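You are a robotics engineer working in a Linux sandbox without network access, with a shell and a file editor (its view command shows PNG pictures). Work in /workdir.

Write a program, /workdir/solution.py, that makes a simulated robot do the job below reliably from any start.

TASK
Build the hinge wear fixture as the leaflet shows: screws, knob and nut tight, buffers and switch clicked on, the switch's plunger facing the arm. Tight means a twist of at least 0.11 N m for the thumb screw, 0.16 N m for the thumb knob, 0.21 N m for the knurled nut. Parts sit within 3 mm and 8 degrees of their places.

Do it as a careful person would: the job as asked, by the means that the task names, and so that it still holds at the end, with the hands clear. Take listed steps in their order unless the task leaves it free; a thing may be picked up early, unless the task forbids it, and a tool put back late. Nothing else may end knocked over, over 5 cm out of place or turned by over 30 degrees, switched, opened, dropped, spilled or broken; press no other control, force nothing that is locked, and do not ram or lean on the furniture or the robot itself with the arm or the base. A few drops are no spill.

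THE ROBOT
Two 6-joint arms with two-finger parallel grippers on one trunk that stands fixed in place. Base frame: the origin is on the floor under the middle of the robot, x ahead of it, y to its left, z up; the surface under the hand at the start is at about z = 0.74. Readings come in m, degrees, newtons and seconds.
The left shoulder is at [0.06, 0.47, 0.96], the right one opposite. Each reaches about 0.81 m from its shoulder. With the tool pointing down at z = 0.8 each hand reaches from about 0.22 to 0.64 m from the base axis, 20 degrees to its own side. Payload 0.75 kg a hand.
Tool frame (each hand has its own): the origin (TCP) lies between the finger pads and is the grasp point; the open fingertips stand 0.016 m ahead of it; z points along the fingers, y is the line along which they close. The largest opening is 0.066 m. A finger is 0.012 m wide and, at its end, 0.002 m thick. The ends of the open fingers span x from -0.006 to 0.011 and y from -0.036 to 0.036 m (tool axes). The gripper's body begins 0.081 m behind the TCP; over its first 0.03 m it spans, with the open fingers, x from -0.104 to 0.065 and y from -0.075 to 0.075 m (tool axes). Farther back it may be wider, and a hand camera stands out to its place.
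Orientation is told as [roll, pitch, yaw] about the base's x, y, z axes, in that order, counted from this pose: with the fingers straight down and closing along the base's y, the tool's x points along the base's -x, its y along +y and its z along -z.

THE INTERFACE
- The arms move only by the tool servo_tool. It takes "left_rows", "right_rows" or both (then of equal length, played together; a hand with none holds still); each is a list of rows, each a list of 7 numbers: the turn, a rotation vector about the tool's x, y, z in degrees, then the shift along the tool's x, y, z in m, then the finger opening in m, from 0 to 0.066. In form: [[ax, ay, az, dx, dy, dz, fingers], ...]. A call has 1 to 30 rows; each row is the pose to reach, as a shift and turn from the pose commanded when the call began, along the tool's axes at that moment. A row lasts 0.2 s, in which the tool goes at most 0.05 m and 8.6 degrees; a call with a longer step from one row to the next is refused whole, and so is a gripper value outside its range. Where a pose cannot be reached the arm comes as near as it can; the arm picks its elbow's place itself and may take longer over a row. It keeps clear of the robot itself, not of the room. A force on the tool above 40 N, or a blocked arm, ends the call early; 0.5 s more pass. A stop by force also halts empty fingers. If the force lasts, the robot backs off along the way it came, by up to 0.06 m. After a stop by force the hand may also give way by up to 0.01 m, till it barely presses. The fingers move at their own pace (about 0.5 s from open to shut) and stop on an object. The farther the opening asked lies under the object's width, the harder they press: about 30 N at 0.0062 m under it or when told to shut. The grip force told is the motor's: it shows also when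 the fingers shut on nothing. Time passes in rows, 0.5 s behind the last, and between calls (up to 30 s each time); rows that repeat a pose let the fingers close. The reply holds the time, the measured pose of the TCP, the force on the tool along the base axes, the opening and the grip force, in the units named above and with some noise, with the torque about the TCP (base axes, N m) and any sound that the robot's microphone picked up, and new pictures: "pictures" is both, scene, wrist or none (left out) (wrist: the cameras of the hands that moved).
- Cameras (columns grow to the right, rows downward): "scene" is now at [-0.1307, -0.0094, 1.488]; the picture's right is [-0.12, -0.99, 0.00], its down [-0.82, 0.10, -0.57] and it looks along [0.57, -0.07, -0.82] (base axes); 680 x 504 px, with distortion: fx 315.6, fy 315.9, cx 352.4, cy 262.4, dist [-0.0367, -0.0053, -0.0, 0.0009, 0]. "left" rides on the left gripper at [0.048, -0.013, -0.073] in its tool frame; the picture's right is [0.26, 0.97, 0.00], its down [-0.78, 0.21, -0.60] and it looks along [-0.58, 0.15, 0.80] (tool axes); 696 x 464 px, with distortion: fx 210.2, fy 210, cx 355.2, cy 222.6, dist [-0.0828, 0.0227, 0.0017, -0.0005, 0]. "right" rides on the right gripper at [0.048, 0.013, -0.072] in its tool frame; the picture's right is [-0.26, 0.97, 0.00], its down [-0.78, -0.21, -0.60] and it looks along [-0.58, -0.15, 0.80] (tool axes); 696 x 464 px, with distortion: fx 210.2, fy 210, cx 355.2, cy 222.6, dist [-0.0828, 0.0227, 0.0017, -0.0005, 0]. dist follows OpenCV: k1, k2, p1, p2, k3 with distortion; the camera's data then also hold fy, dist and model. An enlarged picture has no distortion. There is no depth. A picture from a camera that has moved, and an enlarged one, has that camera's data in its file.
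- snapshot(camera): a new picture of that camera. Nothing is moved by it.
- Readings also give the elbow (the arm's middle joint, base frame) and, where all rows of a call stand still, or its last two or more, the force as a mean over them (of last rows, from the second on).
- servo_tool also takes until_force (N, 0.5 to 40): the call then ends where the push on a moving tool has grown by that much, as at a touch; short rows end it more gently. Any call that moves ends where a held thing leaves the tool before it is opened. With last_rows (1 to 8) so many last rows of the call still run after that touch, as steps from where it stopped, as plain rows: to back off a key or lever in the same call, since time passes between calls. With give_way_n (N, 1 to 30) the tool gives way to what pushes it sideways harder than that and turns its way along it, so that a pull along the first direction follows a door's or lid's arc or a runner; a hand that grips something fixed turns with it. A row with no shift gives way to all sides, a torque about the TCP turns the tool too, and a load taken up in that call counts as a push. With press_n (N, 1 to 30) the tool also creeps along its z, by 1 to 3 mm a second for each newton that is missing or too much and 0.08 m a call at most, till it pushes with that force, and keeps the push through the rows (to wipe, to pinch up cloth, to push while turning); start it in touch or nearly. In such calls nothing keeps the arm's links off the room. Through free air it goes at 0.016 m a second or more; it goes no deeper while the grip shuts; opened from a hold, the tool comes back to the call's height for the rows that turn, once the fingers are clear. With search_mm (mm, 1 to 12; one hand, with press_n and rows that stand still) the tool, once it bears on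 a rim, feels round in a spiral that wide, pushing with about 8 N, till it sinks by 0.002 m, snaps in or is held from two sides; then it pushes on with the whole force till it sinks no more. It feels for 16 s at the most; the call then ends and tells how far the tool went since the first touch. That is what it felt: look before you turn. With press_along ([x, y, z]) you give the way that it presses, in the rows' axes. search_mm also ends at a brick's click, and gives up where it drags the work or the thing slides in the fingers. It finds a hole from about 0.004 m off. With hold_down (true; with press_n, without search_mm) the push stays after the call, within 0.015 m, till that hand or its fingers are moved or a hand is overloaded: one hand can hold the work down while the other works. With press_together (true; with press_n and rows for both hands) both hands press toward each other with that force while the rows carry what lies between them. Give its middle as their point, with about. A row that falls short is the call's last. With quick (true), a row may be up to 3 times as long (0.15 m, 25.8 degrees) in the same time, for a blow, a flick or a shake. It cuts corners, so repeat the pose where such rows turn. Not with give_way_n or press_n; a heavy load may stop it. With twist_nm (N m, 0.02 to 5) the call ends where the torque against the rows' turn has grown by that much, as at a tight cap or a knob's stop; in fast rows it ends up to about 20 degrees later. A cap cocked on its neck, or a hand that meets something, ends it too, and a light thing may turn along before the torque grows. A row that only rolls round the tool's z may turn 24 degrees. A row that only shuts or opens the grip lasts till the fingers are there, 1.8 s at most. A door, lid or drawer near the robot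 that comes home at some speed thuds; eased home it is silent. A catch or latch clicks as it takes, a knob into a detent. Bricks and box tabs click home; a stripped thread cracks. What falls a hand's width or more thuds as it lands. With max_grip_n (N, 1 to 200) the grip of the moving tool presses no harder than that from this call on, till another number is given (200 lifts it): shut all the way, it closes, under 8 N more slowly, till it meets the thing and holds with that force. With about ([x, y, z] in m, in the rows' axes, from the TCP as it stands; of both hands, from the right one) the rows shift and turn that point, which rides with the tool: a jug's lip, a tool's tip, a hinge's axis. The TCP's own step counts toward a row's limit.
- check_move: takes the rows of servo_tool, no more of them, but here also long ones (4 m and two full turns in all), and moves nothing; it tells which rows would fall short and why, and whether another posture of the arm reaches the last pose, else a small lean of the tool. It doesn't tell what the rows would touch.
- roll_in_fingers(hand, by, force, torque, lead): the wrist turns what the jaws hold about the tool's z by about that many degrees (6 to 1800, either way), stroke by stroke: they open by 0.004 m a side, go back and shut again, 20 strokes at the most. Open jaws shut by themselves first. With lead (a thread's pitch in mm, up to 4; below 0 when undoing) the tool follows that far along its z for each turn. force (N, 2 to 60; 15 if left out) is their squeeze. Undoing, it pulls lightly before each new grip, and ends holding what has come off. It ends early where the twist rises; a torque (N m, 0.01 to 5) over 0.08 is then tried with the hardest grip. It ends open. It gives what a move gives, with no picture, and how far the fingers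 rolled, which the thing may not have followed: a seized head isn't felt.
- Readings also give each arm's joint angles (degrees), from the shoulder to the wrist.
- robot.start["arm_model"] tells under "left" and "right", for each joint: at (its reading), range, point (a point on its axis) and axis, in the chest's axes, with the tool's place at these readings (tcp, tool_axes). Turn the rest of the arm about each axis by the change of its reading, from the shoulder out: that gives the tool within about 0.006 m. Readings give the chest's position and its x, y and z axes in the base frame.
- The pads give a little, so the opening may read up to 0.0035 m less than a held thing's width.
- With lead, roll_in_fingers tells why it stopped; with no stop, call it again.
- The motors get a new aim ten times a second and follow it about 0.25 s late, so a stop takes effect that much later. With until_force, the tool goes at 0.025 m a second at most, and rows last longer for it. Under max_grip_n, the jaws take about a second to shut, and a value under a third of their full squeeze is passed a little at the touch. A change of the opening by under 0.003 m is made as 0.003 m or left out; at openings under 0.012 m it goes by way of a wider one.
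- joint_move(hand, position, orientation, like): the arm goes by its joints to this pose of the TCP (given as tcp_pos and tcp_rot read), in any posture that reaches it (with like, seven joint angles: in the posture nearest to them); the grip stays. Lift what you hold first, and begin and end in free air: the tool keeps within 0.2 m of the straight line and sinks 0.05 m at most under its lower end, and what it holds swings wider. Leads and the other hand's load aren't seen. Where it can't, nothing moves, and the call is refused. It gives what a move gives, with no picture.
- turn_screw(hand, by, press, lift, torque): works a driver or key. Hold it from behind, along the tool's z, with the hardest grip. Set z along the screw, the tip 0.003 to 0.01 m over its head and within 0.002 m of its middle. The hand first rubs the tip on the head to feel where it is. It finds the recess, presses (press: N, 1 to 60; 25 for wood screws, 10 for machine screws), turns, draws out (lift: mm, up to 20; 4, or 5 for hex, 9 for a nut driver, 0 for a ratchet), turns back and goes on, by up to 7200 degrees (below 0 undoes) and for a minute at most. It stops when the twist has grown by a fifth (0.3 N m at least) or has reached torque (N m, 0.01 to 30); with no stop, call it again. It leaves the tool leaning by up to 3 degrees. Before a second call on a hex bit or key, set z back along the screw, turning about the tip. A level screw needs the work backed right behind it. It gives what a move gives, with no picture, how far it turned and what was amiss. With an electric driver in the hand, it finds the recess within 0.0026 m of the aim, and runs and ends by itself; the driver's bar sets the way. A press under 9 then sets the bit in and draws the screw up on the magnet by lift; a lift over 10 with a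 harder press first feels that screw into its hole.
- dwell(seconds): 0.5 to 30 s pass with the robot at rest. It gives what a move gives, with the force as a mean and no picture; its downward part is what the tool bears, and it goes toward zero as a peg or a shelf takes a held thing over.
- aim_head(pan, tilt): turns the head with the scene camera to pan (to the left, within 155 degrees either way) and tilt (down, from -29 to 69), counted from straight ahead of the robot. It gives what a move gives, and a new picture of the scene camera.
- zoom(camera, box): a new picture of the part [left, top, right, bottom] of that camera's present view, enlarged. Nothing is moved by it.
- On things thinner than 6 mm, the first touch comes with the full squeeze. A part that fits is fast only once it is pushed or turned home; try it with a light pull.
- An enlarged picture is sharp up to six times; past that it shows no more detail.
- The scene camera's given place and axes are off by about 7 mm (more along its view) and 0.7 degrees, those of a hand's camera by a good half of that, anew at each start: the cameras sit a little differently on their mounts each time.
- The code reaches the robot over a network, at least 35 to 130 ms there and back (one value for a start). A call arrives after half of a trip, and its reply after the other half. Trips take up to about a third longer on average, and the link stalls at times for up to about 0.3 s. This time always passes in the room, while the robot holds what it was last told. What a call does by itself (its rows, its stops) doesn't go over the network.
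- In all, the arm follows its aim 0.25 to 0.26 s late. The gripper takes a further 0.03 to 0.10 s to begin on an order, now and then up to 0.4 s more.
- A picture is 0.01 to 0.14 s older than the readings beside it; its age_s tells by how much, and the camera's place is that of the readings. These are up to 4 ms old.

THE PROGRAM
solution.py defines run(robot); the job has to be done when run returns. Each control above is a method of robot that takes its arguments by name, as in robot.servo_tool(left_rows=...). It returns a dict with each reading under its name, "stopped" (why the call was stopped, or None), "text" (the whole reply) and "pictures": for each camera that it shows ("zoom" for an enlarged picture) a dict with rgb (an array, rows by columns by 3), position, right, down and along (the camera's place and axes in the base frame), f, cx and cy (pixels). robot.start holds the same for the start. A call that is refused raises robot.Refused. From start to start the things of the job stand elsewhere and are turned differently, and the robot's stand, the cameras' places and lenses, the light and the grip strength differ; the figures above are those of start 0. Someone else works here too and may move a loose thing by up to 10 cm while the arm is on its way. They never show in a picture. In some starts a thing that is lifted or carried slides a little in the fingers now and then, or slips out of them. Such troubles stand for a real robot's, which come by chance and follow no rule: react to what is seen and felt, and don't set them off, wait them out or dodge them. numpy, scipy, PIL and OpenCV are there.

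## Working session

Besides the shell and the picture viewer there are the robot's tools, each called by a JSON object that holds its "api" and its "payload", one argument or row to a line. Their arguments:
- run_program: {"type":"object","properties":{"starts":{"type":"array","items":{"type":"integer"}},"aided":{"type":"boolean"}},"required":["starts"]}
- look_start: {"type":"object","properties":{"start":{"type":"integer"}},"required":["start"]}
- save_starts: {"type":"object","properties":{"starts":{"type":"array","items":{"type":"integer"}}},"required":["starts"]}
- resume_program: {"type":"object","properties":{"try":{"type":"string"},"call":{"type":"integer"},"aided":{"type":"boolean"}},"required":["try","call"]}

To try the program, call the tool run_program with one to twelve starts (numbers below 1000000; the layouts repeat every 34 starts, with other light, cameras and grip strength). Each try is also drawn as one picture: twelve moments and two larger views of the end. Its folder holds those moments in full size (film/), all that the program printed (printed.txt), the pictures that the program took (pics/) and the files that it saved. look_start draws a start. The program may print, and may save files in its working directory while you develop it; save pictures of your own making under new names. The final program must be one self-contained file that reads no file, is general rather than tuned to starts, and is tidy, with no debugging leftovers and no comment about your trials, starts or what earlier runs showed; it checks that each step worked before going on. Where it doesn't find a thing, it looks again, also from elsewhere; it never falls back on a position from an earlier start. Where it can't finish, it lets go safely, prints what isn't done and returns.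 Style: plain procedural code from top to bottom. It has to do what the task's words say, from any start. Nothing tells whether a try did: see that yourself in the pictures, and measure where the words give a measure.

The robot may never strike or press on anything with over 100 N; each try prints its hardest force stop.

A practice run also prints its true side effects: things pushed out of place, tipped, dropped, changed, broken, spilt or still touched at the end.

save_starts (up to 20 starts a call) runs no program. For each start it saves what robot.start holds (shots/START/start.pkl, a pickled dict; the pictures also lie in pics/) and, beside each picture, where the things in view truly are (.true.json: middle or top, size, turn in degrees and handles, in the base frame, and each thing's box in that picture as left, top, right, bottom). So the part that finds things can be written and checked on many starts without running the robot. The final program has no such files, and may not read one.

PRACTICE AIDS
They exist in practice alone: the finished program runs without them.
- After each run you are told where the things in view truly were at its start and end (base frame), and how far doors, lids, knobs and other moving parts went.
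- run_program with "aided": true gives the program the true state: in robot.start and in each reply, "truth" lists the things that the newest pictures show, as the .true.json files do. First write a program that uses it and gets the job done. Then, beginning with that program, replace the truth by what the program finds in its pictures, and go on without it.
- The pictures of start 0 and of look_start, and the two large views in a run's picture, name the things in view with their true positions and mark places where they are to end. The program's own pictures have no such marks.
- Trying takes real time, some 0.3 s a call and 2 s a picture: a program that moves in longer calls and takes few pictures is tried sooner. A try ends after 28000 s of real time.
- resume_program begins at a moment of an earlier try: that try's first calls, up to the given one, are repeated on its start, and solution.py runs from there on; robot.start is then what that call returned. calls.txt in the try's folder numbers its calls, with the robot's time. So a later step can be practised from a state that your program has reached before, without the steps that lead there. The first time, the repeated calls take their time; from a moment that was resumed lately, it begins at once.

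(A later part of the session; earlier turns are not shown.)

```bash
cd /workdir; cat src/p4_arm.py src/p5_calib.py
```

```text
# ----------------------------------------------------------------------------------------- arms

SHOULDER = {"left": np.array([60, 470, 220.0]), "right": np.array([60, -470, 220.0])}
JOINT_SIGNS = {"left": np.array([-1, 1, 1, -1, 1, -1]), "right": np.ones(6)}
JOINT_AXES = "zyyzyz"
LINKS = [shift(), shift(60, 0, 300), shift(0, 0, 300), shift(), shift(), shift(0, 0, 199.4)]
UPPER_ARM, FOREARM, HAND_LENGTH = np.hypot(60, 300), 300.0, 199.4
TOOL_DOWN = turn("y", 180)
FULL_OPENING = 66.0
JOINT_GIVE = np.array([0.7, 0.19, 0.175, 1.5, 0.2, 6.6])  # degrees for each N m


def link_poses(hand, q):
    """The poses behind each of the six joints, and the tool's."""
    T, poses = shift(*SHOULDER[hand]), []
    for j in range(6):
        poses.append(T @ turn(JOINT_AXES[j], q[..., j]))
        T = poses[-1] @ LINKS[j]
    return poses + [T]


def forward(hand, q):
    return link_poses(hand, q)[6]


def backward(hand, T):
    """The joint angles for tool poses; NaN where they are out of reach."""
    wrist = T[..., :3, 3] - HAND_LENGTH * T[..., :3, 2] - SHOULDER[hand]
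    radius = length(wrist[..., :2], axis=-1)
    bend = (radius ** 2 + wrist[..., 2] ** 2 - UPPER_ARM ** 2 - FOREARM ** 2) / (2 * UPPER_ARM * FOREARM)
    bend = np.arccos(np.where(abs(bend) < 1, bend, np.nan))
    upper = np.arctan2(radius, wrist[..., 2]) - np.arctan2(FOREARM * np.sin(bend), UPPER_ARM + FOREARM * np.cos(bend))
    offset = np.degrees(np.arctan2(60, 300))
    q1, q2, q3 = heading(wrist), np.degrees(upper) - offset, np.degrees(bend) + offset
    R = turn("y", -q2 - q3) @ turn("z", -q1) @ T
    q5 = np.degrees(np.arccos(np.clip(R[..., 2, 2], -1, 1)))
    return np.stack([q1, q2, q3, heading(R[..., :2, 2]), q5, heading(R[..., 2, :2] * [-1, 1])], -1)


def jacobian(hand, q):
    """The tool's turn and shift for one degree of each joint."""
    poses = link_poses(hand, q)
    axes = np.array([T[:3, "xyz".index(axis)] for T, axis in zip(poses, JOINT_AXES)])
    levers = poses[6][:3, 3] - np.array([T[:3, 3] for T in poses[:6]])
    return np.vstack([axes.T, np.radians(np.cross(axes, levers)).T])


def weight_torques(q):
    """What the arm's own weight loads its joints with, in N m."""
    upper, fore = np.radians(q[..., 1]), np.radians(q[..., 1] + q[..., 2])
    roll, pitch = np.radians(q[..., 3]), np.radians(q[..., 4])
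    hand = 0.7 * (np.sin(fore) * np.cos(pitch) + np.cos(fore) * np.sin(pitch) * np.cos(roll))
    elbow = hand + 3.8 * np.sin(fore)
    shoulder = elbow + 20.6 * (0.06 * np.cos(upper) + 0.3 * np.sin(upper))
    wrist = 0.7 * (np.cos(fore) * np.sin(pitch) + np.sin(fore) * np.cos(pitch) * np.cos(roll))
    return np.stack([0 * upper, shoulder, elbow, -0.7 * np.sin(fore) * np.sin(pitch) * np.sin(roll), wrist,
                     0 * upper], -1)


def read_joints(hand, reply):
    """The joint angles, refined by the finer readings of the tool's and the elbow's place."""
    q = np.array(reply[hand + "_joint angles"])[[0, 1, 3, 4, 5, 6]] * JOINT_SIGNS[hand]
    poses, J = link_poses(hand, q), jacobian(hand, q)
    tool, elbow = (np.array(reply[hand + key]) * 1000 - [0, 0, TABLE_HEIGHT] for key in ("_tcp_pos", "_elbow"))
    R = Rotation.from_euler("xyz", reply[hand + "_tcp_rot"], degrees=True).as_matrix() @ TOOL_DOWN[:3, :3]
    swing = np.radians(np.cross(J[:3].T, poses[2][:3, 3] - SHOULDER[hand])).T * [1, 1, 0, 0, 0, 0]
    A = np.vstack([J[3:] / 0.1, swing / 0.1, J[:3] / 0.04, np.eye(6) / 0.04])
    b = np.r_[(tool - poses[6][:3, 3]) / 0.1, (elbow - poses[2][:3, 3]) / 0.1,
              Rotation.from_matrix(R @ poses[6][:3, :3].T).as_rotvec(degrees=True) / 0.04, np.zeros(6)]
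    return q + np.linalg.lstsq(A, b, rcond=None)[0]


def take_readings(reply):
    state.reply = reply
    state.clicked |= any(sound in reply["text"] for sound in ("snap", "click"))
    for hand, arm in state.arms.items():
        arm.q = read_joints(hand, reply)
        arm.gap = reply[hand + "_finger_gap"] * 1000
    return reply


def joint_errors(errors, q):
    return errors[6:12] + errors[12:18] * weight_torques(q)


def base_error(hand, errors):
    return shift(*SHOULDER[hand]) @ from_twist(errors[:6]) @ shift(*-SHOULDER[hand])


def true_tool(hand, q=None, errors=None):
    """Where the tool really is at the given, else the present, joint readings."""
    arm = state.arms[hand]
    q, errors = arm.q if q is None else q, arm.errors if errors is None else errors
    return base_error(hand, errors) @ forward(hand, q + joint_errors(errors, q))


def joints_for(hand, T):
    """The joint readings at which the tool really is at the poses T."""
    errors = state.arms[hand].errors
    q = backward(hand, inverse(base_error(hand, errors)) @ T)
    return q - joint_errors(errors, q - errors[6:12])


def droop(q):
    """How far the joints come to rest beyond their command, friction aside."""
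    return np.array([0, 0.15, 0.115, 0.7, 0.6, 0]) * weight_torques(q)


def friction(q):
    """How far the joints trail their command by friction."""
    return np.array([0.08, 0.3, 0.15, 0.14, 0.16, 0.17]) + np.array([0, 0.07, 0.075, 0, 0, 0]) * abs(weight_torques(q))


def bend(hand, q, force):
    """How far the joints' commands have to lie beyond their place for the tool to push with the force."""
    return JOINT_GIVE * (np.degrees(force) / 1000 @ jacobian(hand, q)[3:])


def send(commands, openings=None, **options):
    """Plays lists of joint commands, one row each, for one or both hands. Only a twist may stop them."""
    for first in range(0, len(next(iter(commands.values()))), 30):
        rows = {}
        for hand, path in commands.items():
            arm, path = state.arms[hand], np.array(path[first:first + 30])
            steps = to_twist(inverse(forward(hand, arm.command)) @ forward(hand, path)) / [1, 1, 1, 1000, 1000, 1000]
            gaps = openings[first:first + 30] if openings else [arm.opening] * len(path)
            rows[hand + "_rows"] = [step + [gap / 1000] for step, gap in zip(steps.tolist(), gaps)]
        reply = take_readings(state.robot.servo_tool(**rows, **options))
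        for hand, path in commands.items():
            state.arms[hand].command = path[first:first + 30][-1]
            state.arms[hand].opening = rows[hand + "_rows"][-1][6] * 1000
        log("send", {h: (state.arms[h].command, state.arms[h].q) for h in commands}, options, reply) #D
        if reply["stopped"] or "out of reach" in reply["text"]:
            for hand in commands:
                anchor(hand)
            if reply["stopped"] and "torque grew" not in reply["stopped"]:
                raise (Trouble if "left the tool" in reply["stopped"] else Blocked)(reply["stopped"])
            break
    return reply


def spaced(hand, commands, speed):
    """Rows from the present command through the given ones, at that share of the top speed."""
    rows, last = [], state.arms[hand].command
    for q in commands:
        line = np.linspace(last, q, 9)
        T = forward(hand, line)
        steps = to_twist(inverse(T[:-1]) @ T[1:])
        size = 8 * max(length(steps[:, :3], axis=1).max() / 8.2, length(steps[:, 3:], axis=1).max() / 47)
        when_stretched = np.interp(min(last[2], q[2]), (42, 60), (0.3, 0.8))
        rows += list(np.linspace(last, q, int(size / min(speed, when_stretched)) + 2)[1:])
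        last = q
    return rows


def aimed(start, goals):
    """Joint commands that bring the joints from start through the goals in spite of droop and friction."""
    goals = np.array(goals)
    ways = np.clip(np.diff(np.vstack([start, goals]), axis=0) / 0.12, -1, 1)
    return goals - droop(goals) + ways * friction(goals)


def travel(hand, goals, speed=0.8):
    """Moves through joint readings."""
    rows = spaced(hand, aimed(state.arms[hand].q, goals), speed)
    send({hand: rows + rows[-1:]})


def relax(hand):
    """Stops pushing."""
    travel(hand, [state.arms[hand].q], 0.3)


def anchor(hand):
    """Commands the present pose anew, so that the command is known again."""
    arm = state.arms[hand]
    arm.command = arm.q - droop(arm.q)
    T = forward(hand, arm.command)
    angles = Rotation.from_matrix((T @ TOOL_DOWN)[:3, :3]).as_euler("xyz", degrees=True)
    take_readings(state.robot.joint_move(hand=hand, position=((T[:3, 3] + [0, 0, TABLE_HEIGHT]) / 1000).tolist(),
                                         orientation=angles.tolist(), like=list(state.reply[hand + "_joint angles"])))


def set_opening(hand, opening):
    arm = state.arms[hand]
    arm.opening = min(opening, FULL_OPENING)
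    send({hand: [arm.command] * 3})


def parking(hand):
    return backward(hand, shift(300, 500 if hand == "left" else -500, 310) @ TOOL_DOWN)


# -------------------------------------------------------------------------------- hand cameras

def camera_pose(hand, q=None, errors=None):
    arm = state.arms[hand]
    errors = arm.errors if errors is None else errors
    return true_tool(hand, q, errors) @ from_twist(errors[18:]) @ arm.mount


def zoomed(camera, bounds, T=None):
    picture = state.robot.zoom(camera=camera, box=[float(x) for x in bounds])["pictures"]["zoom"]
    log("zoom", camera, picture) #D
    return make_view(picture["rgb"], told_pose(picture) if T is None else T, picture["f"],
                     (picture["cx"], picture["cy"]))


def hand_view(hand, points, border):
    """An enlarged picture from the hand's camera around the points, with the fingers marked as in the way."""
    arm = state.arms[hand]
    lens, size = arm.lens, np.array(arm.lens.rgb.shape[1::-1])
    lens.T = camera_pose(hand)
    pixels = project(lens, points)
    low, high = np.clip(pixels.min(0) - border, 0, size), np.clip(pixels.max(0) + border, 0, size)
    half = size / 2 * np.clip(np.max((high - low) / size), 1 / 5, 1)
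    middle = np.clip((low + high) / 2, half, size - half)
    view = zoomed(hand, np.r_[middle - half, middle + half], lens.T)
    view.blockers.append((finger_shape(arm.gap) + finger_roots(arm.gap), true_tool(hand), 1.5))
    return view


def finger_roots(opening):
    g = opening / 2
    return [solid(np.array(box(-16, 18, g + 3, g + 21, -25, -25) + box(-27, 27, g, g + 30, -81, -48)) * [1, side, 1])
            for side in (1, -1)]


def start_up(robot):
    state.robot, state.arms, state.things, state.clicked = robot, {}, make_things(), False
    state.fixture, state.scene_error = state.things["fixture"], np.eye(4)
    state.chance, state.setbacks, state.room = np.random.default_rng(0), 0, None
    for hand in HANDS:
        q, picture = read_joints(hand, robot.start), robot.start["pictures"][hand]
        state.arms[hand] = Record(errors=np.zeros(24), opening=FULL_OPENING, held=None,
                                  mount=inverse(forward(hand, q)) @ told_pose(picture),
                                  lens=make_view(picture["rgb"], None, picture["f"], (picture["cx"], picture["cy"])))
    take_readings(robot.start)
    for hand in HANDS:
        anchor(hand)
        travel(hand, [parking(hand)])


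# ---------------------------------------------------------------------------------- calibration

# The likely errors of an arm: its base, its joint readings, their growth with load, its camera's mount.
ARM_ERRORS = np.r_[0.4, 0.4, 0.3, 5, 5, 6, 0.01, 0.8, 0.8, 1.5, 1.5, 4,
                   0.001, 0.05, 0.08, 0.2, 0.2, 0.001, 0.5, 0.5, 0.5, 3, 3, 3]


def tool_poses(bearing, tilt, spin):
    """Tool orientations whose fingers lean by tilt from straight down toward the bearing."""
    return turn("z", bearing) @ turn("y", 180 - np.asarray(tilt)) @ turn("z", spin)


def grid(*values):
    return [v.ravel() for v in np.meshgrid(*values, indexing="ij")]


def comfortable(q):
    """Whether joint angles keep away from the limits and from the stretched postures."""
    with np.errstate(invalid="ignore"):
        return np.all((q > [-110, -50, 27, -100, 14, -162]) & (q < [110, 67.5, 150, 100, 118, 162]), axis=-1)


def sighting(view, found, T, slack):
    """A fit of a thing whose pose is T, with the weights of its errors in the camera's frame."""
    to_camera = inverse(view.T)
    R, p = to_camera[:3, :3], to_camera[:3, 3]
    change = np.block([[R, np.zeros((3, 3))], [np.radians(np.cross(p, R.T).T), R]])
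    noise = change @ found.spread @ change.T + np.diag(np.repeat(slack, 3) ** 2)
    return Record(seen=to_camera @ found.T, weights=inverse(np.linalg.cholesky(noise)))


def solve_calibration():
    """Finds the errors of both arms and the fixture's pose that explain all sightings best."""
    def unpack(x):
        errors = dict(zip(HANDS, x[:48].reshape(2, 24) * ARM_ERRORS))
        return errors, state.first_guess @ from_twist(np.array([0, 0, 3, 20, 20, 0]) * x[[48, 48, 48, 49, 50, 48]])

    def residuals(x):
        errors, fixture = unpack(x)
        result = [x]
        for hand, arm in state.arms.items():
            mount = from_twist(errors[hand][18:]) @ arm.mount
            result.append(arm.fingers.weights @ to_twist(arm.fingers.seen @ mount))
            if arm.sightings:
                cameras = camera_pose(hand, np.array([s.q for s in arm.sightings]), errors[hand])
                misses = to_twist(np.array([s.seen for s in arm.sightings]) @ inverse(fixture) @ cameras)
                misses = np.einsum("nij,nj->ni", np.array([s.weights for s in arm.sightings]), misses)
                result.append(misses.ravel())
        return np.concatenate(result)

    x = state.calibration
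    for repeat in range(3):
        r = residuals(x)
        J = np.array([residuals(x + 1e-4 * step) - r for step in np.eye(len(x))]).T / 1e-4
        sizes = np.mean(r[len(x):].reshape(-1, 6) ** 2, 1) if repeat else np.zeros((len(r) - len(x)) // 6)
        trust = np.r_[np.ones(len(x)), np.repeat(1 + sizes / 4, 6) ** -0.5]
        x = x - np.linalg.lstsq(J * trust[:, None], r * trust, rcond=None)[0]
    state.calibration = x
    state.calres = residuals(x) #D
    errors, state.fixture.T = unpack(x)
    for hand, arm in state.arms.items():
        arm.errors = errors[hand]


def sight_fingers(hand):
    set_opening(hand, 30)
    T, shape = true_tool(hand), finger_shape(state.arms[hand].gap)
    view = hand_view(hand, moved(T, corners(shape)), 10)
    view.blockers = []
    found = fit(view, shape, T, freedom(T[:3, 3], 0.5, 3), search=40, widths=(8, 4, 2, 1, 1))
    show("fingers", view, found) #D
    state.arms[hand].fingers = sighting(view, found, T, (0.1, 0.5))


def calibration_postures(hand, count):
    """Postures as unlike each other as can be, from which the hand's camera sees the fixture."""
    target = moved(state.fixture.T, [0, 0, 30])
    side, tilt, spin, distance = grid((-50, -25, 0, 25, 50), (0, 15, 30, 45, 60), range(-135, 136, 45), (230, 300, 400))
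    T = tool_poses(heading(target - SHOULDER[hand]) + side, tilt, spin)
    sight = state.arms[hand].mount[:3, 3] + distance[:, None] * [-0.17, 0, 0.985]
    T[:, :3, 3] = target - np.einsum("nij,nj->ni", T[:, :3, :3], sight)
    q = joints_for(hand, T)
    body = np.array([T @ [x, y, -100, 1] for x in (-104, 65) for y in (-75, 75)])
    free = (T[:, 2, 3] > 150) & (body[..., 2].min(0) > 150) & (body[..., 0].max(0) < target[0] + 60)
    q = q[comfortable(q) & free & (abs(q[:, 3]) < 60) & (T[:, 1, 3] * np.sign(SHOULDER[hand][1]) > -80)]
    scaled = q * [2, 2, 1.5, 1, 1.5, 0.6]
    chosen = [np.argmin(length(scaled - scaled.mean(0), axis=1))]
    while len(chosen) < count:
        chosen.append(np.argmax(length(scaled[:, None] - scaled[chosen], axis=2).min(1)))
    return [q[chosen[0]]] + sorted(q[chosen[1:]], key=lambda angles: angles[5])


def calibrate():
    """Learns the errors of both arms from pictures of the fixture."""
    fixture = state.fixture
    state.first_guess, state.calibration = fixture.T, np.zeros(51)
    for hand, arm in state.arms.items():
        arm.sightings = []
        sight_fingers(hand)
        arm.opening = FULL_OPENING
    solve_calibration()
    for hand, arm in state.arms.items():
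        for q in calibration_postures(hand, 10):
            travel(hand, [q])
            view = hand_view(hand, moved(fixture.T, corners(fixture.shape)), 25)
            errors = np.vstack([freedom(view.T[:3, 3], 3, 10), freedom(fixture.T[:3, 3], 1, 3)])
            found = Record(support=0)
            for roll, search in ((0, 0), (0, 70), (5, 0), (-5, 0), (5, 70), (-5, 70)):
                if found.support < 0.8:
                    start = view.T @ turn("z", roll) @ inverse(view.T) @ fixture.T
                    found = best_fit([found, fit(view, fixture.shape, start, errors, search, WIDE)])
            show("calibration", view, found) #D
            if found.support > 0.7 and found.count > 100:
                arm.sightings.append(sighting(view, found, fixture.T, (0.06, 0.25)))
                arm.sightings[-1].q = arm.q
                solve_calibration()
        travel(hand, [parking(hand)])
        if len(arm.sightings) < 4:
            raise Trouble(f"the {hand} hand's camera does not make out the fixture")
```

```bash
cd /workdir; cat src/p6_plan.py src/p7_survey.py
```

```text
# ------------------------------------------------------------------------------------- planning

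MAP_SIZE = (1520, 740)
PAD = np.array([3.1, 0, 10])
FINGER_END = filled([-1.9, 8.1, 0, 1.7, 15.7], [-16.2, 16.3, 3.9, 18, -25], 5)
FINGER_ROOT = np.vstack([filled([-18, 19, 3, 20, -30], [-27, 27, 0, 28, -48], 10),
                         filled([-27, 27, 0, 28, -58], [-22, 22, 0, 28, -80], 12)])
GRIPPER_BODY = np.vstack([filled([*sides, z0], [*sides, z1], 18) for *sides, z0, z1 in (
    (-22, 22, -75, 75, -81, -110), (-104, -35, -26, 26, -85, -135), (30, 65, -28, 28, -68, -100),
    (-35, 35, -35, 35, -125, -230))])


def map_pixels(points):
    """Where points lie in the map of the table, which has a pixel for each mm."""
    return [760, 880] - np.asarray(points)[..., 1::-1]


def map_cells(points):
    pixels = np.clip(map_pixels(points), 0, np.array(MAP_SIZE) - 1).astype(int)
    return pixels[..., 1], pixels[..., 0]


def paint(image, pixels, value):
    return cv2.fillConvexPoly(image, cv2.convexHull(np.rint(pixels).astype(np.int32)), value)


def height_map(things):
    heights = np.zeros(MAP_SIZE[::-1], np.float32)
    for points in sorted((moved(thing.T, piece.points) for thing in things for piece in thing.solids),
                         key=lambda points: points[:, 2].max()):
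        paint(heights, map_pixels(points), round(points[:, 2].max()))
    return heights


def placed(*left_out):
    """The things whose places are known."""
    return [thing for thing in state.things.values()
            if thing.T is not None and not any(thing is other for other in left_out)]


def map_room(*left_out, obstacles=None):
    """Maps, for each height, how far it is sideways to the nearest obstacle."""
    heights = np.maximum(height_map(obstacles or placed(*left_out)), state.surroundings)
    state.levels = np.unique(heights)
    state.room = np.array([np.minimum(cv2.distanceTransform((heights < level).astype(np.uint8), cv2.DIST_L2, 3), 99)
                           for level in np.r_[state.levels, np.inf]], np.uint8)


def room(poses, points, margin=0.0):
    """The least sideways room that the points have in each of the poses, with a margin all round."""
    points = np.einsum("nij,kj->nki", poses[:, :3, :3], points, optimize=True) + poses[:, None, :3, 3]
    layers = np.searchsorted(state.levels, points[..., 2] - margin)
    return state.room[(layers, *map_cells(points))].min(1) - float(margin)


def pair(points, opening):
    points = points + [0, opening / 2, 0]
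    return np.vstack([points, points * [1, -1, 1]])


def gripper_room(tools, opening):
    return np.min([room(tools, pair(FINGER_END, opening)), room(tools, pair(FINGER_ROOT, opening), 2),
                   room(tools, GRIPPER_BODY, 7)], axis=0)


def hand_room(hand, tools):
    """The room that the hand, and what it holds, has at the tool poses."""
    arm = state.arms[hand]
    free = gripper_room(tools, max(arm.gap, arm.opening))
    return np.minimum(free, room(tools @ arm.grip, arm.held.cloud)) if arm.held else free


def roomiest(tool, width, spare):
    """The opening, at most by the spare over the width, that leaves the fingers most room on both their sides."""
    openings = widened(width, np.arange(5, spare + 1, 2))
    free = np.minimum.accumulate([gripper_room(tool[None], opening)[0] for opening in openings])
    return openings[np.argmax(np.minimum(np.minimum(free + 2, 7), (openings - width) / 2) + openings / 100)]


def crowding(free):
    return np.where(free < 1, np.inf, (np.maximum(14 - free, 0) / 6) ** 2)


def grazes(tools, opening):
    """Whether the fingertips, on shutting a little, pass closely over anything but the table."""
    return (tools[:, 2, 3] > 24) & (room(shift(z=-3.5) @ tools, pair(FINGER_END, opening - 8)) < 1)


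def posture_costs(hand, tools, rise):
    """How awkward it is for the arm to be at the tool poses and to rise from them."""
    low, high = joints_for(hand, tools), joints_for(hand, shift(z=rise) @ tools)
    strain = np.maximum(45 - np.minimum(low[:, 2], high[:, 2]), 0) / 14
    strain = np.c_[strain, np.maximum(abs(low - [0, 0, 0, 0, 70, 0]) - [90, 90, 140, 40, 35, 130], 0) / 25]
    return np.where(comfortable(low) & comfortable(high), (strain ** 2).sum(1), np.inf)


def tool_costs(tools, openings, rise, steepest=0.1):
    """What it costs each hand to be at the tool poses; infinite where it cannot, or the fingers close too steeply."""
    tilts, slopes = 180 - lean(tools), abs(tools[..., 2, 1])
    costs = np.full((2,) + tilts.shape, np.inf)
    level = (slopes < steepest) & (tilts < 62)
    for k, hand in enumerate(HANDS):
        costs[k][level] = posture_costs(hand, tools[level], rise) + (tilts[level] / 40) ** 2 + 25 * slopes[level] ** 2
    for opening in set(np.ravel(openings)):
        reached = np.isfinite(costs).any(0) & (openings == opening)
        chunks = np.array_split(tools[reached], 1 + reached.sum() // 1000)
        costs[:, reached] += np.concatenate([crowding(gripper_room(chunk, opening)) + 4 * grazes(chunk, opening)
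                                             for chunk in chunks])
    return costs + state.chance.uniform(0, state.setbacks, costs.shape)


def grasps(thing):
    """The tool poses, in the thing's frame, that hold it without running into it, their widths and their flaws."""
    found, planes = [], [piece.planes for piece in thing.solids]
    for grip in thing.grips:
        slant, spin = grid([*range(-170, 181, 10), -15, 15], grip.spins)
        points = np.vstack([pair(np.vstack([FINGER_END, FINGER_ROOT]), grip.width + 9), GRIPPER_BODY])
        for T in shift(*grip.point) @ turn("z", spin) @ turn("y", 180 - slant) @ shift(*-PAD):
            if all((moved(T, points) @ p[:, :3].T + p[:, 3]).max(1).min() > 3.5 for p in planes):
                end_on = max(abs(angle_between(T[:3, :3] @ [-0.48, 0, 0.88], np.array([0, 0, 1.0])) - 90) - 55, 0)
                found.append((T, grip.width, grip.flaw + (end_on / 10) ** 2 * (0.05 if thing.stands else 1)))
    if thing.round:
        found += [(shift(*thing.middle) @ turn("x", side) @ shift(*-PAD), thing.height, 0) for side in (90, -90)]
    return [np.array(column) for column in zip(*found)]


def widened(width, spare):
    return np.minimum(width + spare, FULL_OPENING)


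def holds(thing, poses, choices, openings, rise, steepest=0.1):
    """For each pose of the thing, hand and grasp: the least cost, and the tool pose that has it."""
    spins = turn("z", np.arange(0, 360, 15) if thing.round else [0])
    tools = poses[:, None, None] @ spins[:, None] @ choices
    costs = tool_costs(tools, openings, rise, steepest).transpose(1, 2, 0, 3)
    best = tools[np.arange(len(poses))[:, None, None], costs.argmin(1), np.arange(len(choices))]
    return costs.min(1).reshape(len(poses), -1), best.reshape(len(poses), -1, 4, 4)


def upside_down(thing):
    return shift(z=thing.height) @ turn("y", 180)


def resting_places(thing):
    """Free places on the table to set the thing down in, and what each costs."""
    spots = shift(*grid(range(260, 700, 20), range(-600, 601, 20), 0))
    reach = np.min([length(spots[:, :2, 3] - SHOULDER[hand][:2], axis=1) for hand in HANDS], axis=0)
    spots = spots[(reach > 340) & (reach < 700) & (room(spots, np.array([[0, 0, 1.0]])) > 25 + min(thing.width, 40) / 2)]
    yaws = turn("z", np.arange(0, 360, 30))
    ways = [np.eye(4)] * thing.stands if thing.round else list(yaws @ shift(*-thing.middle[:2]))
    if thing.name == "switch" and lean(thing.T) > 120:
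        ways += list(yaws @ shift(z=11) @ turn("x", -90) @ shift(z=-thing.middle[2]))
    if thing.round and (not thing.stands or lean(thing.T) > 120):
        ways += list(yaws @ shift(z=thing.width / 2) @ turn("y", 90) @ shift(z=-thing.middle[2]))
    if thing.round and lean(thing.T) > 120:
        ways.append(upside_down(thing))
    places = spots[:, None] @ np.array(ways)
    flat, foot = places.reshape(-1, 4, 4), thing.cloud
    points = np.einsum("nij,kj->nki", flat[:, :3, :3], foot) + flat[:, None, :3, 3]
    free = np.minimum(state.room[1], state.spare)[map_cells(points)].min(1)
    costs = crowding(free - 15.0).reshape(places.shape[:2])
    costs += 2 * (lean(places) > 45) + length(spots[:, None, :2, 3] - thing.T[:2, 3], axis=2) / 300
    usable = np.flatnonzero(np.isfinite(costs).any(1))
    if not len(usable):
        raise Trouble("there is no room on the table")
    xy = spots[usable, :2, 3]
    shared = np.max([length(xy - SHOULDER[hand][:2], axis=1) for hand in HANDS], axis=0) < 730
    spacings = (250 + abs(xy[:, 1])) / (1 + 1.5 * shared) * state.chance.uniform(1, 1 + state.setbacks / 4, len(xy))
    chosen = [np.argmin(length(xy - [400, 0], axis=1))]
    for _ in range(39):
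        chosen.append(np.argmax(length(xy[:, None] - xy[chosen], axis=2).min(1) / spacings))
    chosen = np.unique(usable[chosen])
    usable = np.isfinite(costs[chosen])
    return places[chosen][usable], costs[chosen][usable]


def route(thing, seat, aside):
    """The first move of the cheapest way to bring the thing to the seat, if need be by way of the table.

    With aside, the move has to end on the table.
    """
    task, (choices, widths, flaws) = STEPS[thing.name], grasps(thing)
    ends = shift(z=max(task.stop, 3)) @ np.array([seat, seat @ upside_down(thing)][:1 + thing.even])
    map_room(thing, obstacles=aside and built_before(thing, seat))
    last, last_tools = holds(thing, ends, choices, widened(widths, 6), task.depth + 20 - task.stop)
    map_room(thing)
    first, first_tools = holds(thing, thing.T[None], choices, widened(widths, 10), 45, 0.6)
    if not np.isfinite(first).any() or state.setbacks > 1:
        tight, tight_tools = holds(thing, thing.T[None], choices, widened(widths, 5), 25, 0.6)
        first_tools = np.where(np.isfinite(first)[..., None, None], first_tools, tight_tools)
        first = np.minimum(first, tight + 8)
    first, last = first[0] + 2 * np.tile(widths != thing.width, 2), last + np.tile(flaws, 2)
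    if aside:
        last += np.repeat([4 * (seat[1, 3] * SHOULDER[hand][1] < 0) for hand in HANDS], len(choices))
    places, costs, tools, to_go = ends, last, last_tools, np.zeros(len(ends))
    if aside or (first + last).min() > 6:
        spots, extra = resting_places(thing)
        more, more_tools = holds(thing, spots, choices, widened(widths, 10), 45)
        places, costs, tools = np.vstack([ends, spots]), np.vstack([last, more]), np.vstack([last_tools, more_tools])
        to_go = np.r_[to_go, (100 if aside else np.inf) + extra]
        for _ in range(3):
            onward = (more + (costs + to_go[:, None]).min(0)).min(1)
            to_go[len(ends):] = np.minimum(to_go[len(ends):], onward + extra + 6)
        to_go[:len(ends)] = np.inf if aside else 0
    total = first + costs + to_go[:, None]
    place, grasp = np.unravel_index(total.argmin(), total.shape)
    if not np.isfinite(total.min()):
        raise Trouble(f"there is no way to take the {thing.name} to its place")
    say("route", thing.name, HANDS[grasp // len(choices)], "final" if place < len(ends) else places[place][:3, 3], "tilt", (180 - lean(first_tools[0, grasp])).round(), (180 - lean(tools[place, grasp])).round(), "grip", moved(choices[grasp % len(choices)], PAD), "costs", np.array([first[grasp], costs[place, grasp], to_go[place]])) #D
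    return Record(hand=HANDS[grasp // len(choices)], pick=first_tools[0, grasp], put=tools[place, grasp],
                  width=widths[grasp % len(choices)], place=places[place], final=place < len(ends))


def cheapest(tools, costs):
    """The hand and the tool pose with the least cost."""
    if not np.isfinite(costs.min()):
        raise Trouble("neither hand has the reach and the room")
    hand, k = np.unravel_index(costs.argmin(), costs.shape)
    return HANDS[hand], tools[k]


def go_to(hand, goal):
    """Moves to the joint readings through free air."""
    arm = state.arms[hand]
    map_room(arm.held)
    paths = []
    for start_lift, end_lift, drawn_in in zip(*grid((0, 6, 12, 20), (0, 6, 12, 20), (0, 1))):
        a, b = arm.q - [0, start_lift, 0, 0, 0, 0], goal - [0, end_lift, 0, 0, 0, 0]
        middle = (a + b) / 2
        middle[1:3] = np.array([-5, 95]) if drawn_in else middle[1:3]
        path = np.array([arm.q, a, middle, b, goal])
        tools = true_tool(hand, np.linspace(path[:-1], path[1:], 33, axis=1).reshape(-1, 6))
        steps = length(np.diff(tools @ [0, 33, 15, 1], axis=0), axis=1)
        danger = (np.maximum(25 - hand_room(hand, shift(z=-14) @ tools[1:]), 0) / 6) ** 2
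        danger[danger > 0] += 200 * (hand_room(hand, tools[1:][danger > 0]) < 4)
        paths.append(((1 + danger) @ (steps + 0.1) + 3 * (start_lift + end_lift), path))
    path = min(paths, key=lambda entry: entry[0])[1]
    travel(hand, [q for q, before in zip(path[1:], path) if length(q - before) > 0] or [goal], 0.7)
    anchor(hand)


def park(*hands):
    for hand in hands:
        if length(state.arms[hand].q - parking(hand)) > 5:
            go_to(hand, parking(hand))


def bring_over(hand, T):
    """Parks the other hand and takes this one to the tool pose."""
    park(*set(HANDS) - {hand})
    goal = joints_for(hand, T)
    if np.isnan(goal).any():
        raise Trouble("a place is out of reach")
    go_to(hand, goal)


# --------------------------------------------------------------------------------------- survey

# Colours against that of the table, as logarithms: brightness, red over green, blue over both.
COLOURS = {"table": (0, 0, 0), "shade": (-0.45, 0.01, -0.02), "grey": (0, -0.06, 0.17), "black": (-1, -0.07, 0.18),
           "navy": (-0.4, -0.28, 0.56), "blue": (-0.4, -0.48, 0.9), "green": (-0.6, -0.6, 0.03),
           "brass": (-0.1, 0.05, -0.34), "yellow": (-0.3, 0.11, -0.92), "gold": (-0.25, 0.17, -0.59),
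           "wood": (-0.45, 0.22, -0.31), "copper": (-0.6, 0.44, -0.53), "orange": (-0.55, 0.52, -0.85),
           "red": (-0.8, 0.95, -0.47), "purple": (-0.45, 0.42, 0.6), "white": (0.28, -0.02, 0.06)}
COLOUR_NUMBERS = {name: number for number, name in enumerate(COLOURS)}
TAKEN = -1
LEAFLET_HEIGHT = 280
DECK_EDGE, DECK_HEIGHT = 208, 62
SADDLE_HEIGHT = 16
# The rolls and pitches at which a part that is not round may lie when it is not upright.
TUMBLES = {"bracket": [(20, 0), (-20, 0), (0, 15), (0, -15), (105, 0), (-105, 0), (0, 99), (0, -124)],
           "door arm": [(20, 0), (-20, 0), (0, 9), (0, -9), (101, 0), (-101, 0)],
           "switch": [(90, 0), (-90, 0), (180, 0), (35, 0), (-35, 0), (0, 25), (0, -25), (0, 90), (0, -90)]}


def top_view(lens, camera):
    """Enlarged pictures of the table, joined to one as from straight above with a pixel for each mm."""
    eye, size = lens.T[:3, 3], np.array(lens.rgb.shape[1::-1])
    above = Record(T=shift(*eye) @ turn("z", -90) @ turn("x", 180), f=eye[2], centre=map_pixels(eye))
    pixels = project(lens, box(150, 880, -760, 760, 0, 0))
    low, high = np.maximum(pixels.min(0), 0), np.minimum(pixels.max(0), size)
    tile = (high - low) / [4, 2] + 8
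    total, weights = 0, 1e-6
    for corner in np.transpose(grid(np.linspace(low[0], high[0] - tile[0], 4), (low[1], high[1] - tile[1]))):
        view = zoomed(camera, np.r_[corner, corner + tile], lens.T)
        rays = np.array([[1, 0, -view.centre[0]], [0, 1, -view.centre[1]], [0, 0, view.f]])
        H = [[above.f, 0, above.centre[0]], [0, above.f, above.centre[1]], [0, 0, 1]] \
            @ (inverse(above.T) @ view.T)[:3, :3] @ rays
        rows, columns = (np.minimum(np.arange(n), np.arange(n)[::-1]) for n in view.rgb.shape[:2])
        weight = cv2.warpPerspective(np.minimum.outer(rows, columns).astype(np.float32), H, MAP_SIZE)[..., None]
        total = total + weight * cv2.warpPerspective(view.rgb, H, MAP_SIZE, flags=cv2.INTER_CUBIC)
        weights = weights + weight
    return make_view((total / weights).astype(np.uint8), above.T, above.f, above.centre)


def colour_numbers(view):
    """The nearest known colour for each pixel of a top view; off the table, the pixels count as taken."""
    colours = np.log(view.soft + 8) @ np.array([[1 / 3, 1, -0.5], [1 / 3, -1, -0.5], [1 / 3, 0, 1]], np.float32)
    small, lit = colours[::4, ::4], view.layers[::4, ::4, 0] > 60
    table = np.median(small[40:130, 40:340][lit[40:130, 40:340]], axis=0)
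    for tolerance in (2.5, 1.5, 1):
        bare = length((small - table) / [0.14, 0.025, 0.04], axis=2)[..., None] < tolerance
        sums = sum(cv2.GaussianBlur(np.dstack([small * bare, bare]), (0, 0), s) * k for s, k in ((8, 1), (40, 0.05)))
        table = sums[..., :3] / (sums[..., 3:] + 1e-9)
    colours = (colours - cv2.resize(table, MAP_SIZE)) * np.float32([0.25, 1.4, 1])
    known = np.float32(list(COLOURS.values())) * np.float32([0.25, 1.4, 1])
    numbers = (2 * colours @ known.T - (known ** 2).sum(1)).argmax(2).astype(np.int8)
    numbers[numbers == COLOUR_NUMBERS["white"]] = COLOUR_NUMBERS["grey"]
    bare = max(patches(length(colours, axis=2) < 0.06, 15), key=cv2.contourArea)
    numbers[paint(np.zeros(numbers.shape, np.uint8), bare, 1) == 0] = TAKEN
    return numbers


def coloured(numbers, colours):
    return np.isin(numbers, [COLOUR_NUMBERS[colour] for colour in colours.split("/")])


def patches(mask, width):
    """The outlines of the mask's areas that are wider than the width, holes counted in."""
    def outlines(image):
        return cv2.findContours(image, cv2.RETR_EXTERNAL, cv2.CHAIN_APPROX_SIMPLE)[0]

    whole = cv2.drawContours(np.zeros(mask.shape, np.uint8), outlines(mask.astype(np.uint8)), -1, 1, cv2.FILLED)
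    kernel = cv2.getStructuringElement(cv2.MORPH_ELLIPSE, (width, width))
    return [points[:, 0] for points in outlines(cv2.morphologyEx(whole, cv2.MORPH_OPEN, kernel))]


def sketch(view, thing, T):
    """The thing's silhouette, with 1 for its main colour and 2 for the other, and where that begins in the view."""
    pieces = sorted(thing.solids, key=lambda piece: moved(T, piece.middle)[2])
    pixels = [project(view, moved(T, piece.points)) for piece in pieces]
    low = np.floor(np.vstack(pixels).min(0)).astype(int) - 5
    image = np.zeros((np.ceil(np.vstack(pixels).max(0)).astype(int) + 6 - low)[::-1], np.uint8)
    for piece, points in zip(pieces, pixels):
        paint(image, points - low, 1 if piece is thing.solids[0] else len(thing.colours))
    return image, low


def window(low, shape):
    return np.ix_(*(np.clip(np.arange(a, a + n), 0, most - 1) for a, n, most in zip(low[::-1], shape, MAP_SIZE[::-1])))


def likeness(view, thing, T, reach):
    """How well the colours of a top view match the thing near the pose, and the pose that matches best."""
    image, low = sketch(view, thing, T)
    numbers = view.numbers[window(low - reach, np.add(image.shape, 2 * reach))]
    main, other, bare = (np.float32(coloured(numbers, c)) for c in (thing.colours[0], thing.colours[-1], "table"))
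    other *= 5 if thing.name == "switch" else 1
    kernel = np.ones((3, 3))
    core = cv2.erode(np.uint8(image == 1), kernel)
    rim = (cv2.dilate(image, kernel, iterations=4) > 0) & (cv2.dilate(image, kernel) == 0)
    scores = sum(cv2.matchTemplate(seen, np.float32(where), cv2.TM_CCORR)
                 for seen, where in ((main - bare / 2, core), (other - bare / 4, image == 2), (-main, rim)))
    row, column = np.unravel_index(scores.argmax(), scores.shape)
    scale = 1 - moved(T, thing.middle)[2] / view.f
    return scores.max() / (core.sum() + np.sum(image == 2)), shift((reach - row) * scale, (reach - column) * scale) @ T


def take_out(view, thing):
    """Marks the pixels that the thing accounts for."""
    image, low = sketch(view, thing, thing.T)
    area = window(low, image.shape)
    numbers = view.numbers[area]
    for k, colour in enumerate(thing.colours):
        near = cv2.dilate(np.uint8(image == k + 1), np.ones((5, 5))) > 0
        numbers[near & (coloured(numbers, colour) | (k > 0) | (thing.width > 0))] = TAKEN
    view.numbers[area] = numbers


def rested(view, thing, T):
    """The pose, moved along the line of sight till the thing rests on what is under it."""
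    eye, points = view.T[:3, 3], np.vstack([corners(thing.solids), thing.middle * [1, 1, 0]])
    for _ in range(2):
        at, ray = moved(T, points), eye - moved(T, thing.middle)
        T = shift(*ray / ray[2] * (view.ground[map_cells(at)] - at[:, 2]).max()) @ T
    return T


def attitudes(thing):
    """The ways in which the thing may lie, and how unlikely each is."""
    if not thing.round:
        ways = [(yaw, 0, 0) for yaw in range(0, 360, 4)]
        ways += [(yaw, roll, pitch) for yaw in range(0, 360, 12) for roll, pitch in TUMBLES.get(thing.name, ())]
        yaws, rolls, pitches = np.transpose(ways)
        return turn("z", yaws) @ turn("x", rolls) @ turn("y", pitches), 0.15 * ((rolls != 0) | (pitches != 0))
    yaws, tilts = grid(range(0, 360, 15), range(0, 91 if thing.even else 181, 15))
    yaws, tilts = (angles[((yaws == 0) | (tilts % 180 > 0)) & (thing.stands | (tilts > 40))] for angles in (yaws, tilts))
    return turn("z", yaws) @ turn("y", tilts), 0.11 * (tilts % 90 > 0) + 0.05 * (tilts != 90 * (not thing.stands))


def find(view, thing):
    """Looks for the thing all over a top view; gives its likely poses, the best one first."""
    main = np.float32(coloured(view.numbers, thing.colours[0]))
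    size = np.sqrt(np.prod(np.sort(np.ptp(thing.solids[0].points, axis=0))[1:]))
    density = cv2.blur(cv2.blur(main, (int(size * 0.7),) * 2), (int(size * 0.5),) * 2)
    if "washer" in thing.name:
        density *= 1 + cv2.dilate(np.uint8(view.ground == SADDLE_HEIGHT), np.ones((31, 31)))
    turns, doubts = attitudes(thing)
    found = []
    for enough in (1.75, 1.75, 1.75, 1.75, 1.3, 1.3, 1.3, 1.3):
        row, column = np.unravel_index(density.argmax(), density.shape)
        if density[row, column] < 0.15 or any(entry[0] > enough for entry in found):
            break
        cv2.circle(density, (int(column), int(row)), int(size), 0, cv2.FILLED)
        starts = shift(880 - row, 760 - column) @ turns @ shift(*-thing.solids[0].middle)
        matches = [likeness(view, thing, rested(view, thing, T), int(0.35 * size + 6) + 60 * (thing.name == "door arm"))
                   for T in starts]
        scores = np.array([score for score, _ in matches]) - doubts
        if scores.max() < 0.2:
            continue
        scores += thing.round * (lean(turns) % 180 < 1)
        for _ in range(12 if thing.round else 4):
            k = scores.argmax()
            T, tip = rested(view, thing, matches[k][1]), 5 if doubts[k] > 0.1 else 0.1
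            errors = freedom(moved(T, thing.middle), (tip, tip, 4), (4, 4, 4))
            edges = fit(view, thing.shape, T, errors, 10, (3, 2, 1.5, 1, 0.7, 0.5))
            on_saddle = "washer" in thing.name and abs(T[2, 3] - SADDLE_HEIGHT) < 1 and doubts[k] == 0
            in_vain = sum(length(moved(T, thing.middle)[:2] - place[:2]) < 20 for place in thing.sought_at)
            found.append((likeness(view, thing, edges.T, 1)[0] + edges.support - doubts[k] + on_saddle / 2 - in_vain / 5,
                          rested(view, thing, tidied(thing, edges.T))))
            found[-1] += (likeness(view, thing, edges.T, 1)[0], edges.support) #D
            scores[differences(thing, turns, turns[k]) < 20] = -1
    found.sort(key=lambda entry: -entry[0])
    state.scores = np.array([(f[0], f[2], f[3], lean(f[1])) for f in found]) #D
    found = [f[:2] for f in found] #D
    return [T for score, T in found if score > max(0.9, found[0][0] - 0.25)]


def differences(thing, poses, T):
    """By how many degrees the thing lies otherwise in the poses than in T."""
    return np.max([angle_between(poses[..., :3, k], T[:3, k]) for k in ((2,) if thing.round else (0, 2))], axis=0)


def note_surroundings(view):
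    """Notes the robot's deck, and the leaflet and whatever else stands at the back, as obstacles."""
    state.surroundings = np.zeros(MAP_SIZE[::-1], np.float32)
    lines = cv2.morphologyEx(np.log(view.layers[..., 0] + 8), cv2.MORPH_GRADIENT, np.ones((3, 3))) > 0.15
    lines &= cv2.dilate(np.uint8(view.numbers == TAKEN), np.ones((15, 15))) == 0
    marked = lines | (view.numbers > COLOUR_NUMBERS["shade"])
    for points in patches(np.pad(marked, ((1, 0), (0, 0)), constant_values=True), 61):
        if points[:, 1].min() < 5:
            paint(state.surroundings, points, LEAFLET_HEIGHT)
    state.surroundings = cv2.dilate(state.surroundings, np.ones((11, 11)))
    paint(state.surroundings, map_pixels(box(0, DECK_EDGE, -760, 760, 0, 0)), DECK_HEIGHT)


def read_table(view, whole):
    """Finds the things that have no known place in a top view; in one of the whole table, the fixture too."""
    state.report = [] #D
    view.numbers, view.ground = colour_numbers(view), np.zeros(MAP_SIZE[::-1], np.float32)
    if whole:
        state.spare = cv2.distanceTransform(np.uint8(view.numbers != TAKEN), cv2.DIST_L2, 3)
    for thing in sorted(state.things.values(), key=lambda thing: thing.base is None and thing is not state.fixture):
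        if thing is state.fixture and whole:
            poses = find(view, thing)
            if not poses:
                raise Trouble("the fixture is not to be seen")
            thing.T = poses[0] if thing.T is None else thing.T
            move_fixture(poses[0])
        elif thing.T is None:
            thing.guesses = find(view, thing)
            if not thing.guesses:
                continue
            thing.T = thing.guesses[0]
        state.report.append((thing.name, state.scores)) #D
        take_out(view, thing)
        view.blockers.append((thing.shape, thing.T, 1.0))
        if not thing.width:
            view.ground = np.maximum(view.ground, cv2.erode(height_map([thing]), np.ones((5, 5))))
        if thing is state.fixture:
            if whole:
                note_surroundings(view)
            view.numbers[state.surroundings > 0] = TAKEN


def scene_view():
    park(*HANDS)
    picture = state.robot.aim_head(pan=0, tilt=55)["pictures"]["scene"]
    T = state.scene_error @ told_pose(picture)
    return top_view(make_view(picture["rgb"], T, picture["f"], (picture["cx"], picture["cy"])), "scene")


def survey():
    """Finds the fixture and all loose things anew."""
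    view = scene_view()
    for thing in placed(state.fixture):
        thing.T = thing.T if thing.base else None
    read_table(view, True)
    show_table(view) #D


def look_for(thing):
    """Looks for a thing that the head's camera has missed, from above with the hands' cameras."""
    for hand, x, y in product(HANDS, (420, 560), (80, 330)):
        if thing.T is None:
            arm = state.arms[hand]
            tools = tool_poses(*grid(range(-90, 91, 15), (15, 30), range(0, 360, 15)))
            tools[:, :3, 3] = [x, y * np.sign(SHOULDER[hand][1]), 340] - (tools @ arm.mount)[:, :3, 3]
            bring_over(hand, tools[np.argmin(posture_costs(hand, tools, 0) - lean(tools @ arm.mount) / 5)])
            arm.lens.T = camera_pose(hand)
            view = top_view(arm.lens, hand)
            read_table(view, False)
            show_table(view) #D
    if thing.T is None:
        raise Trouble(f"the {thing.name} is nowhere to be seen")
```

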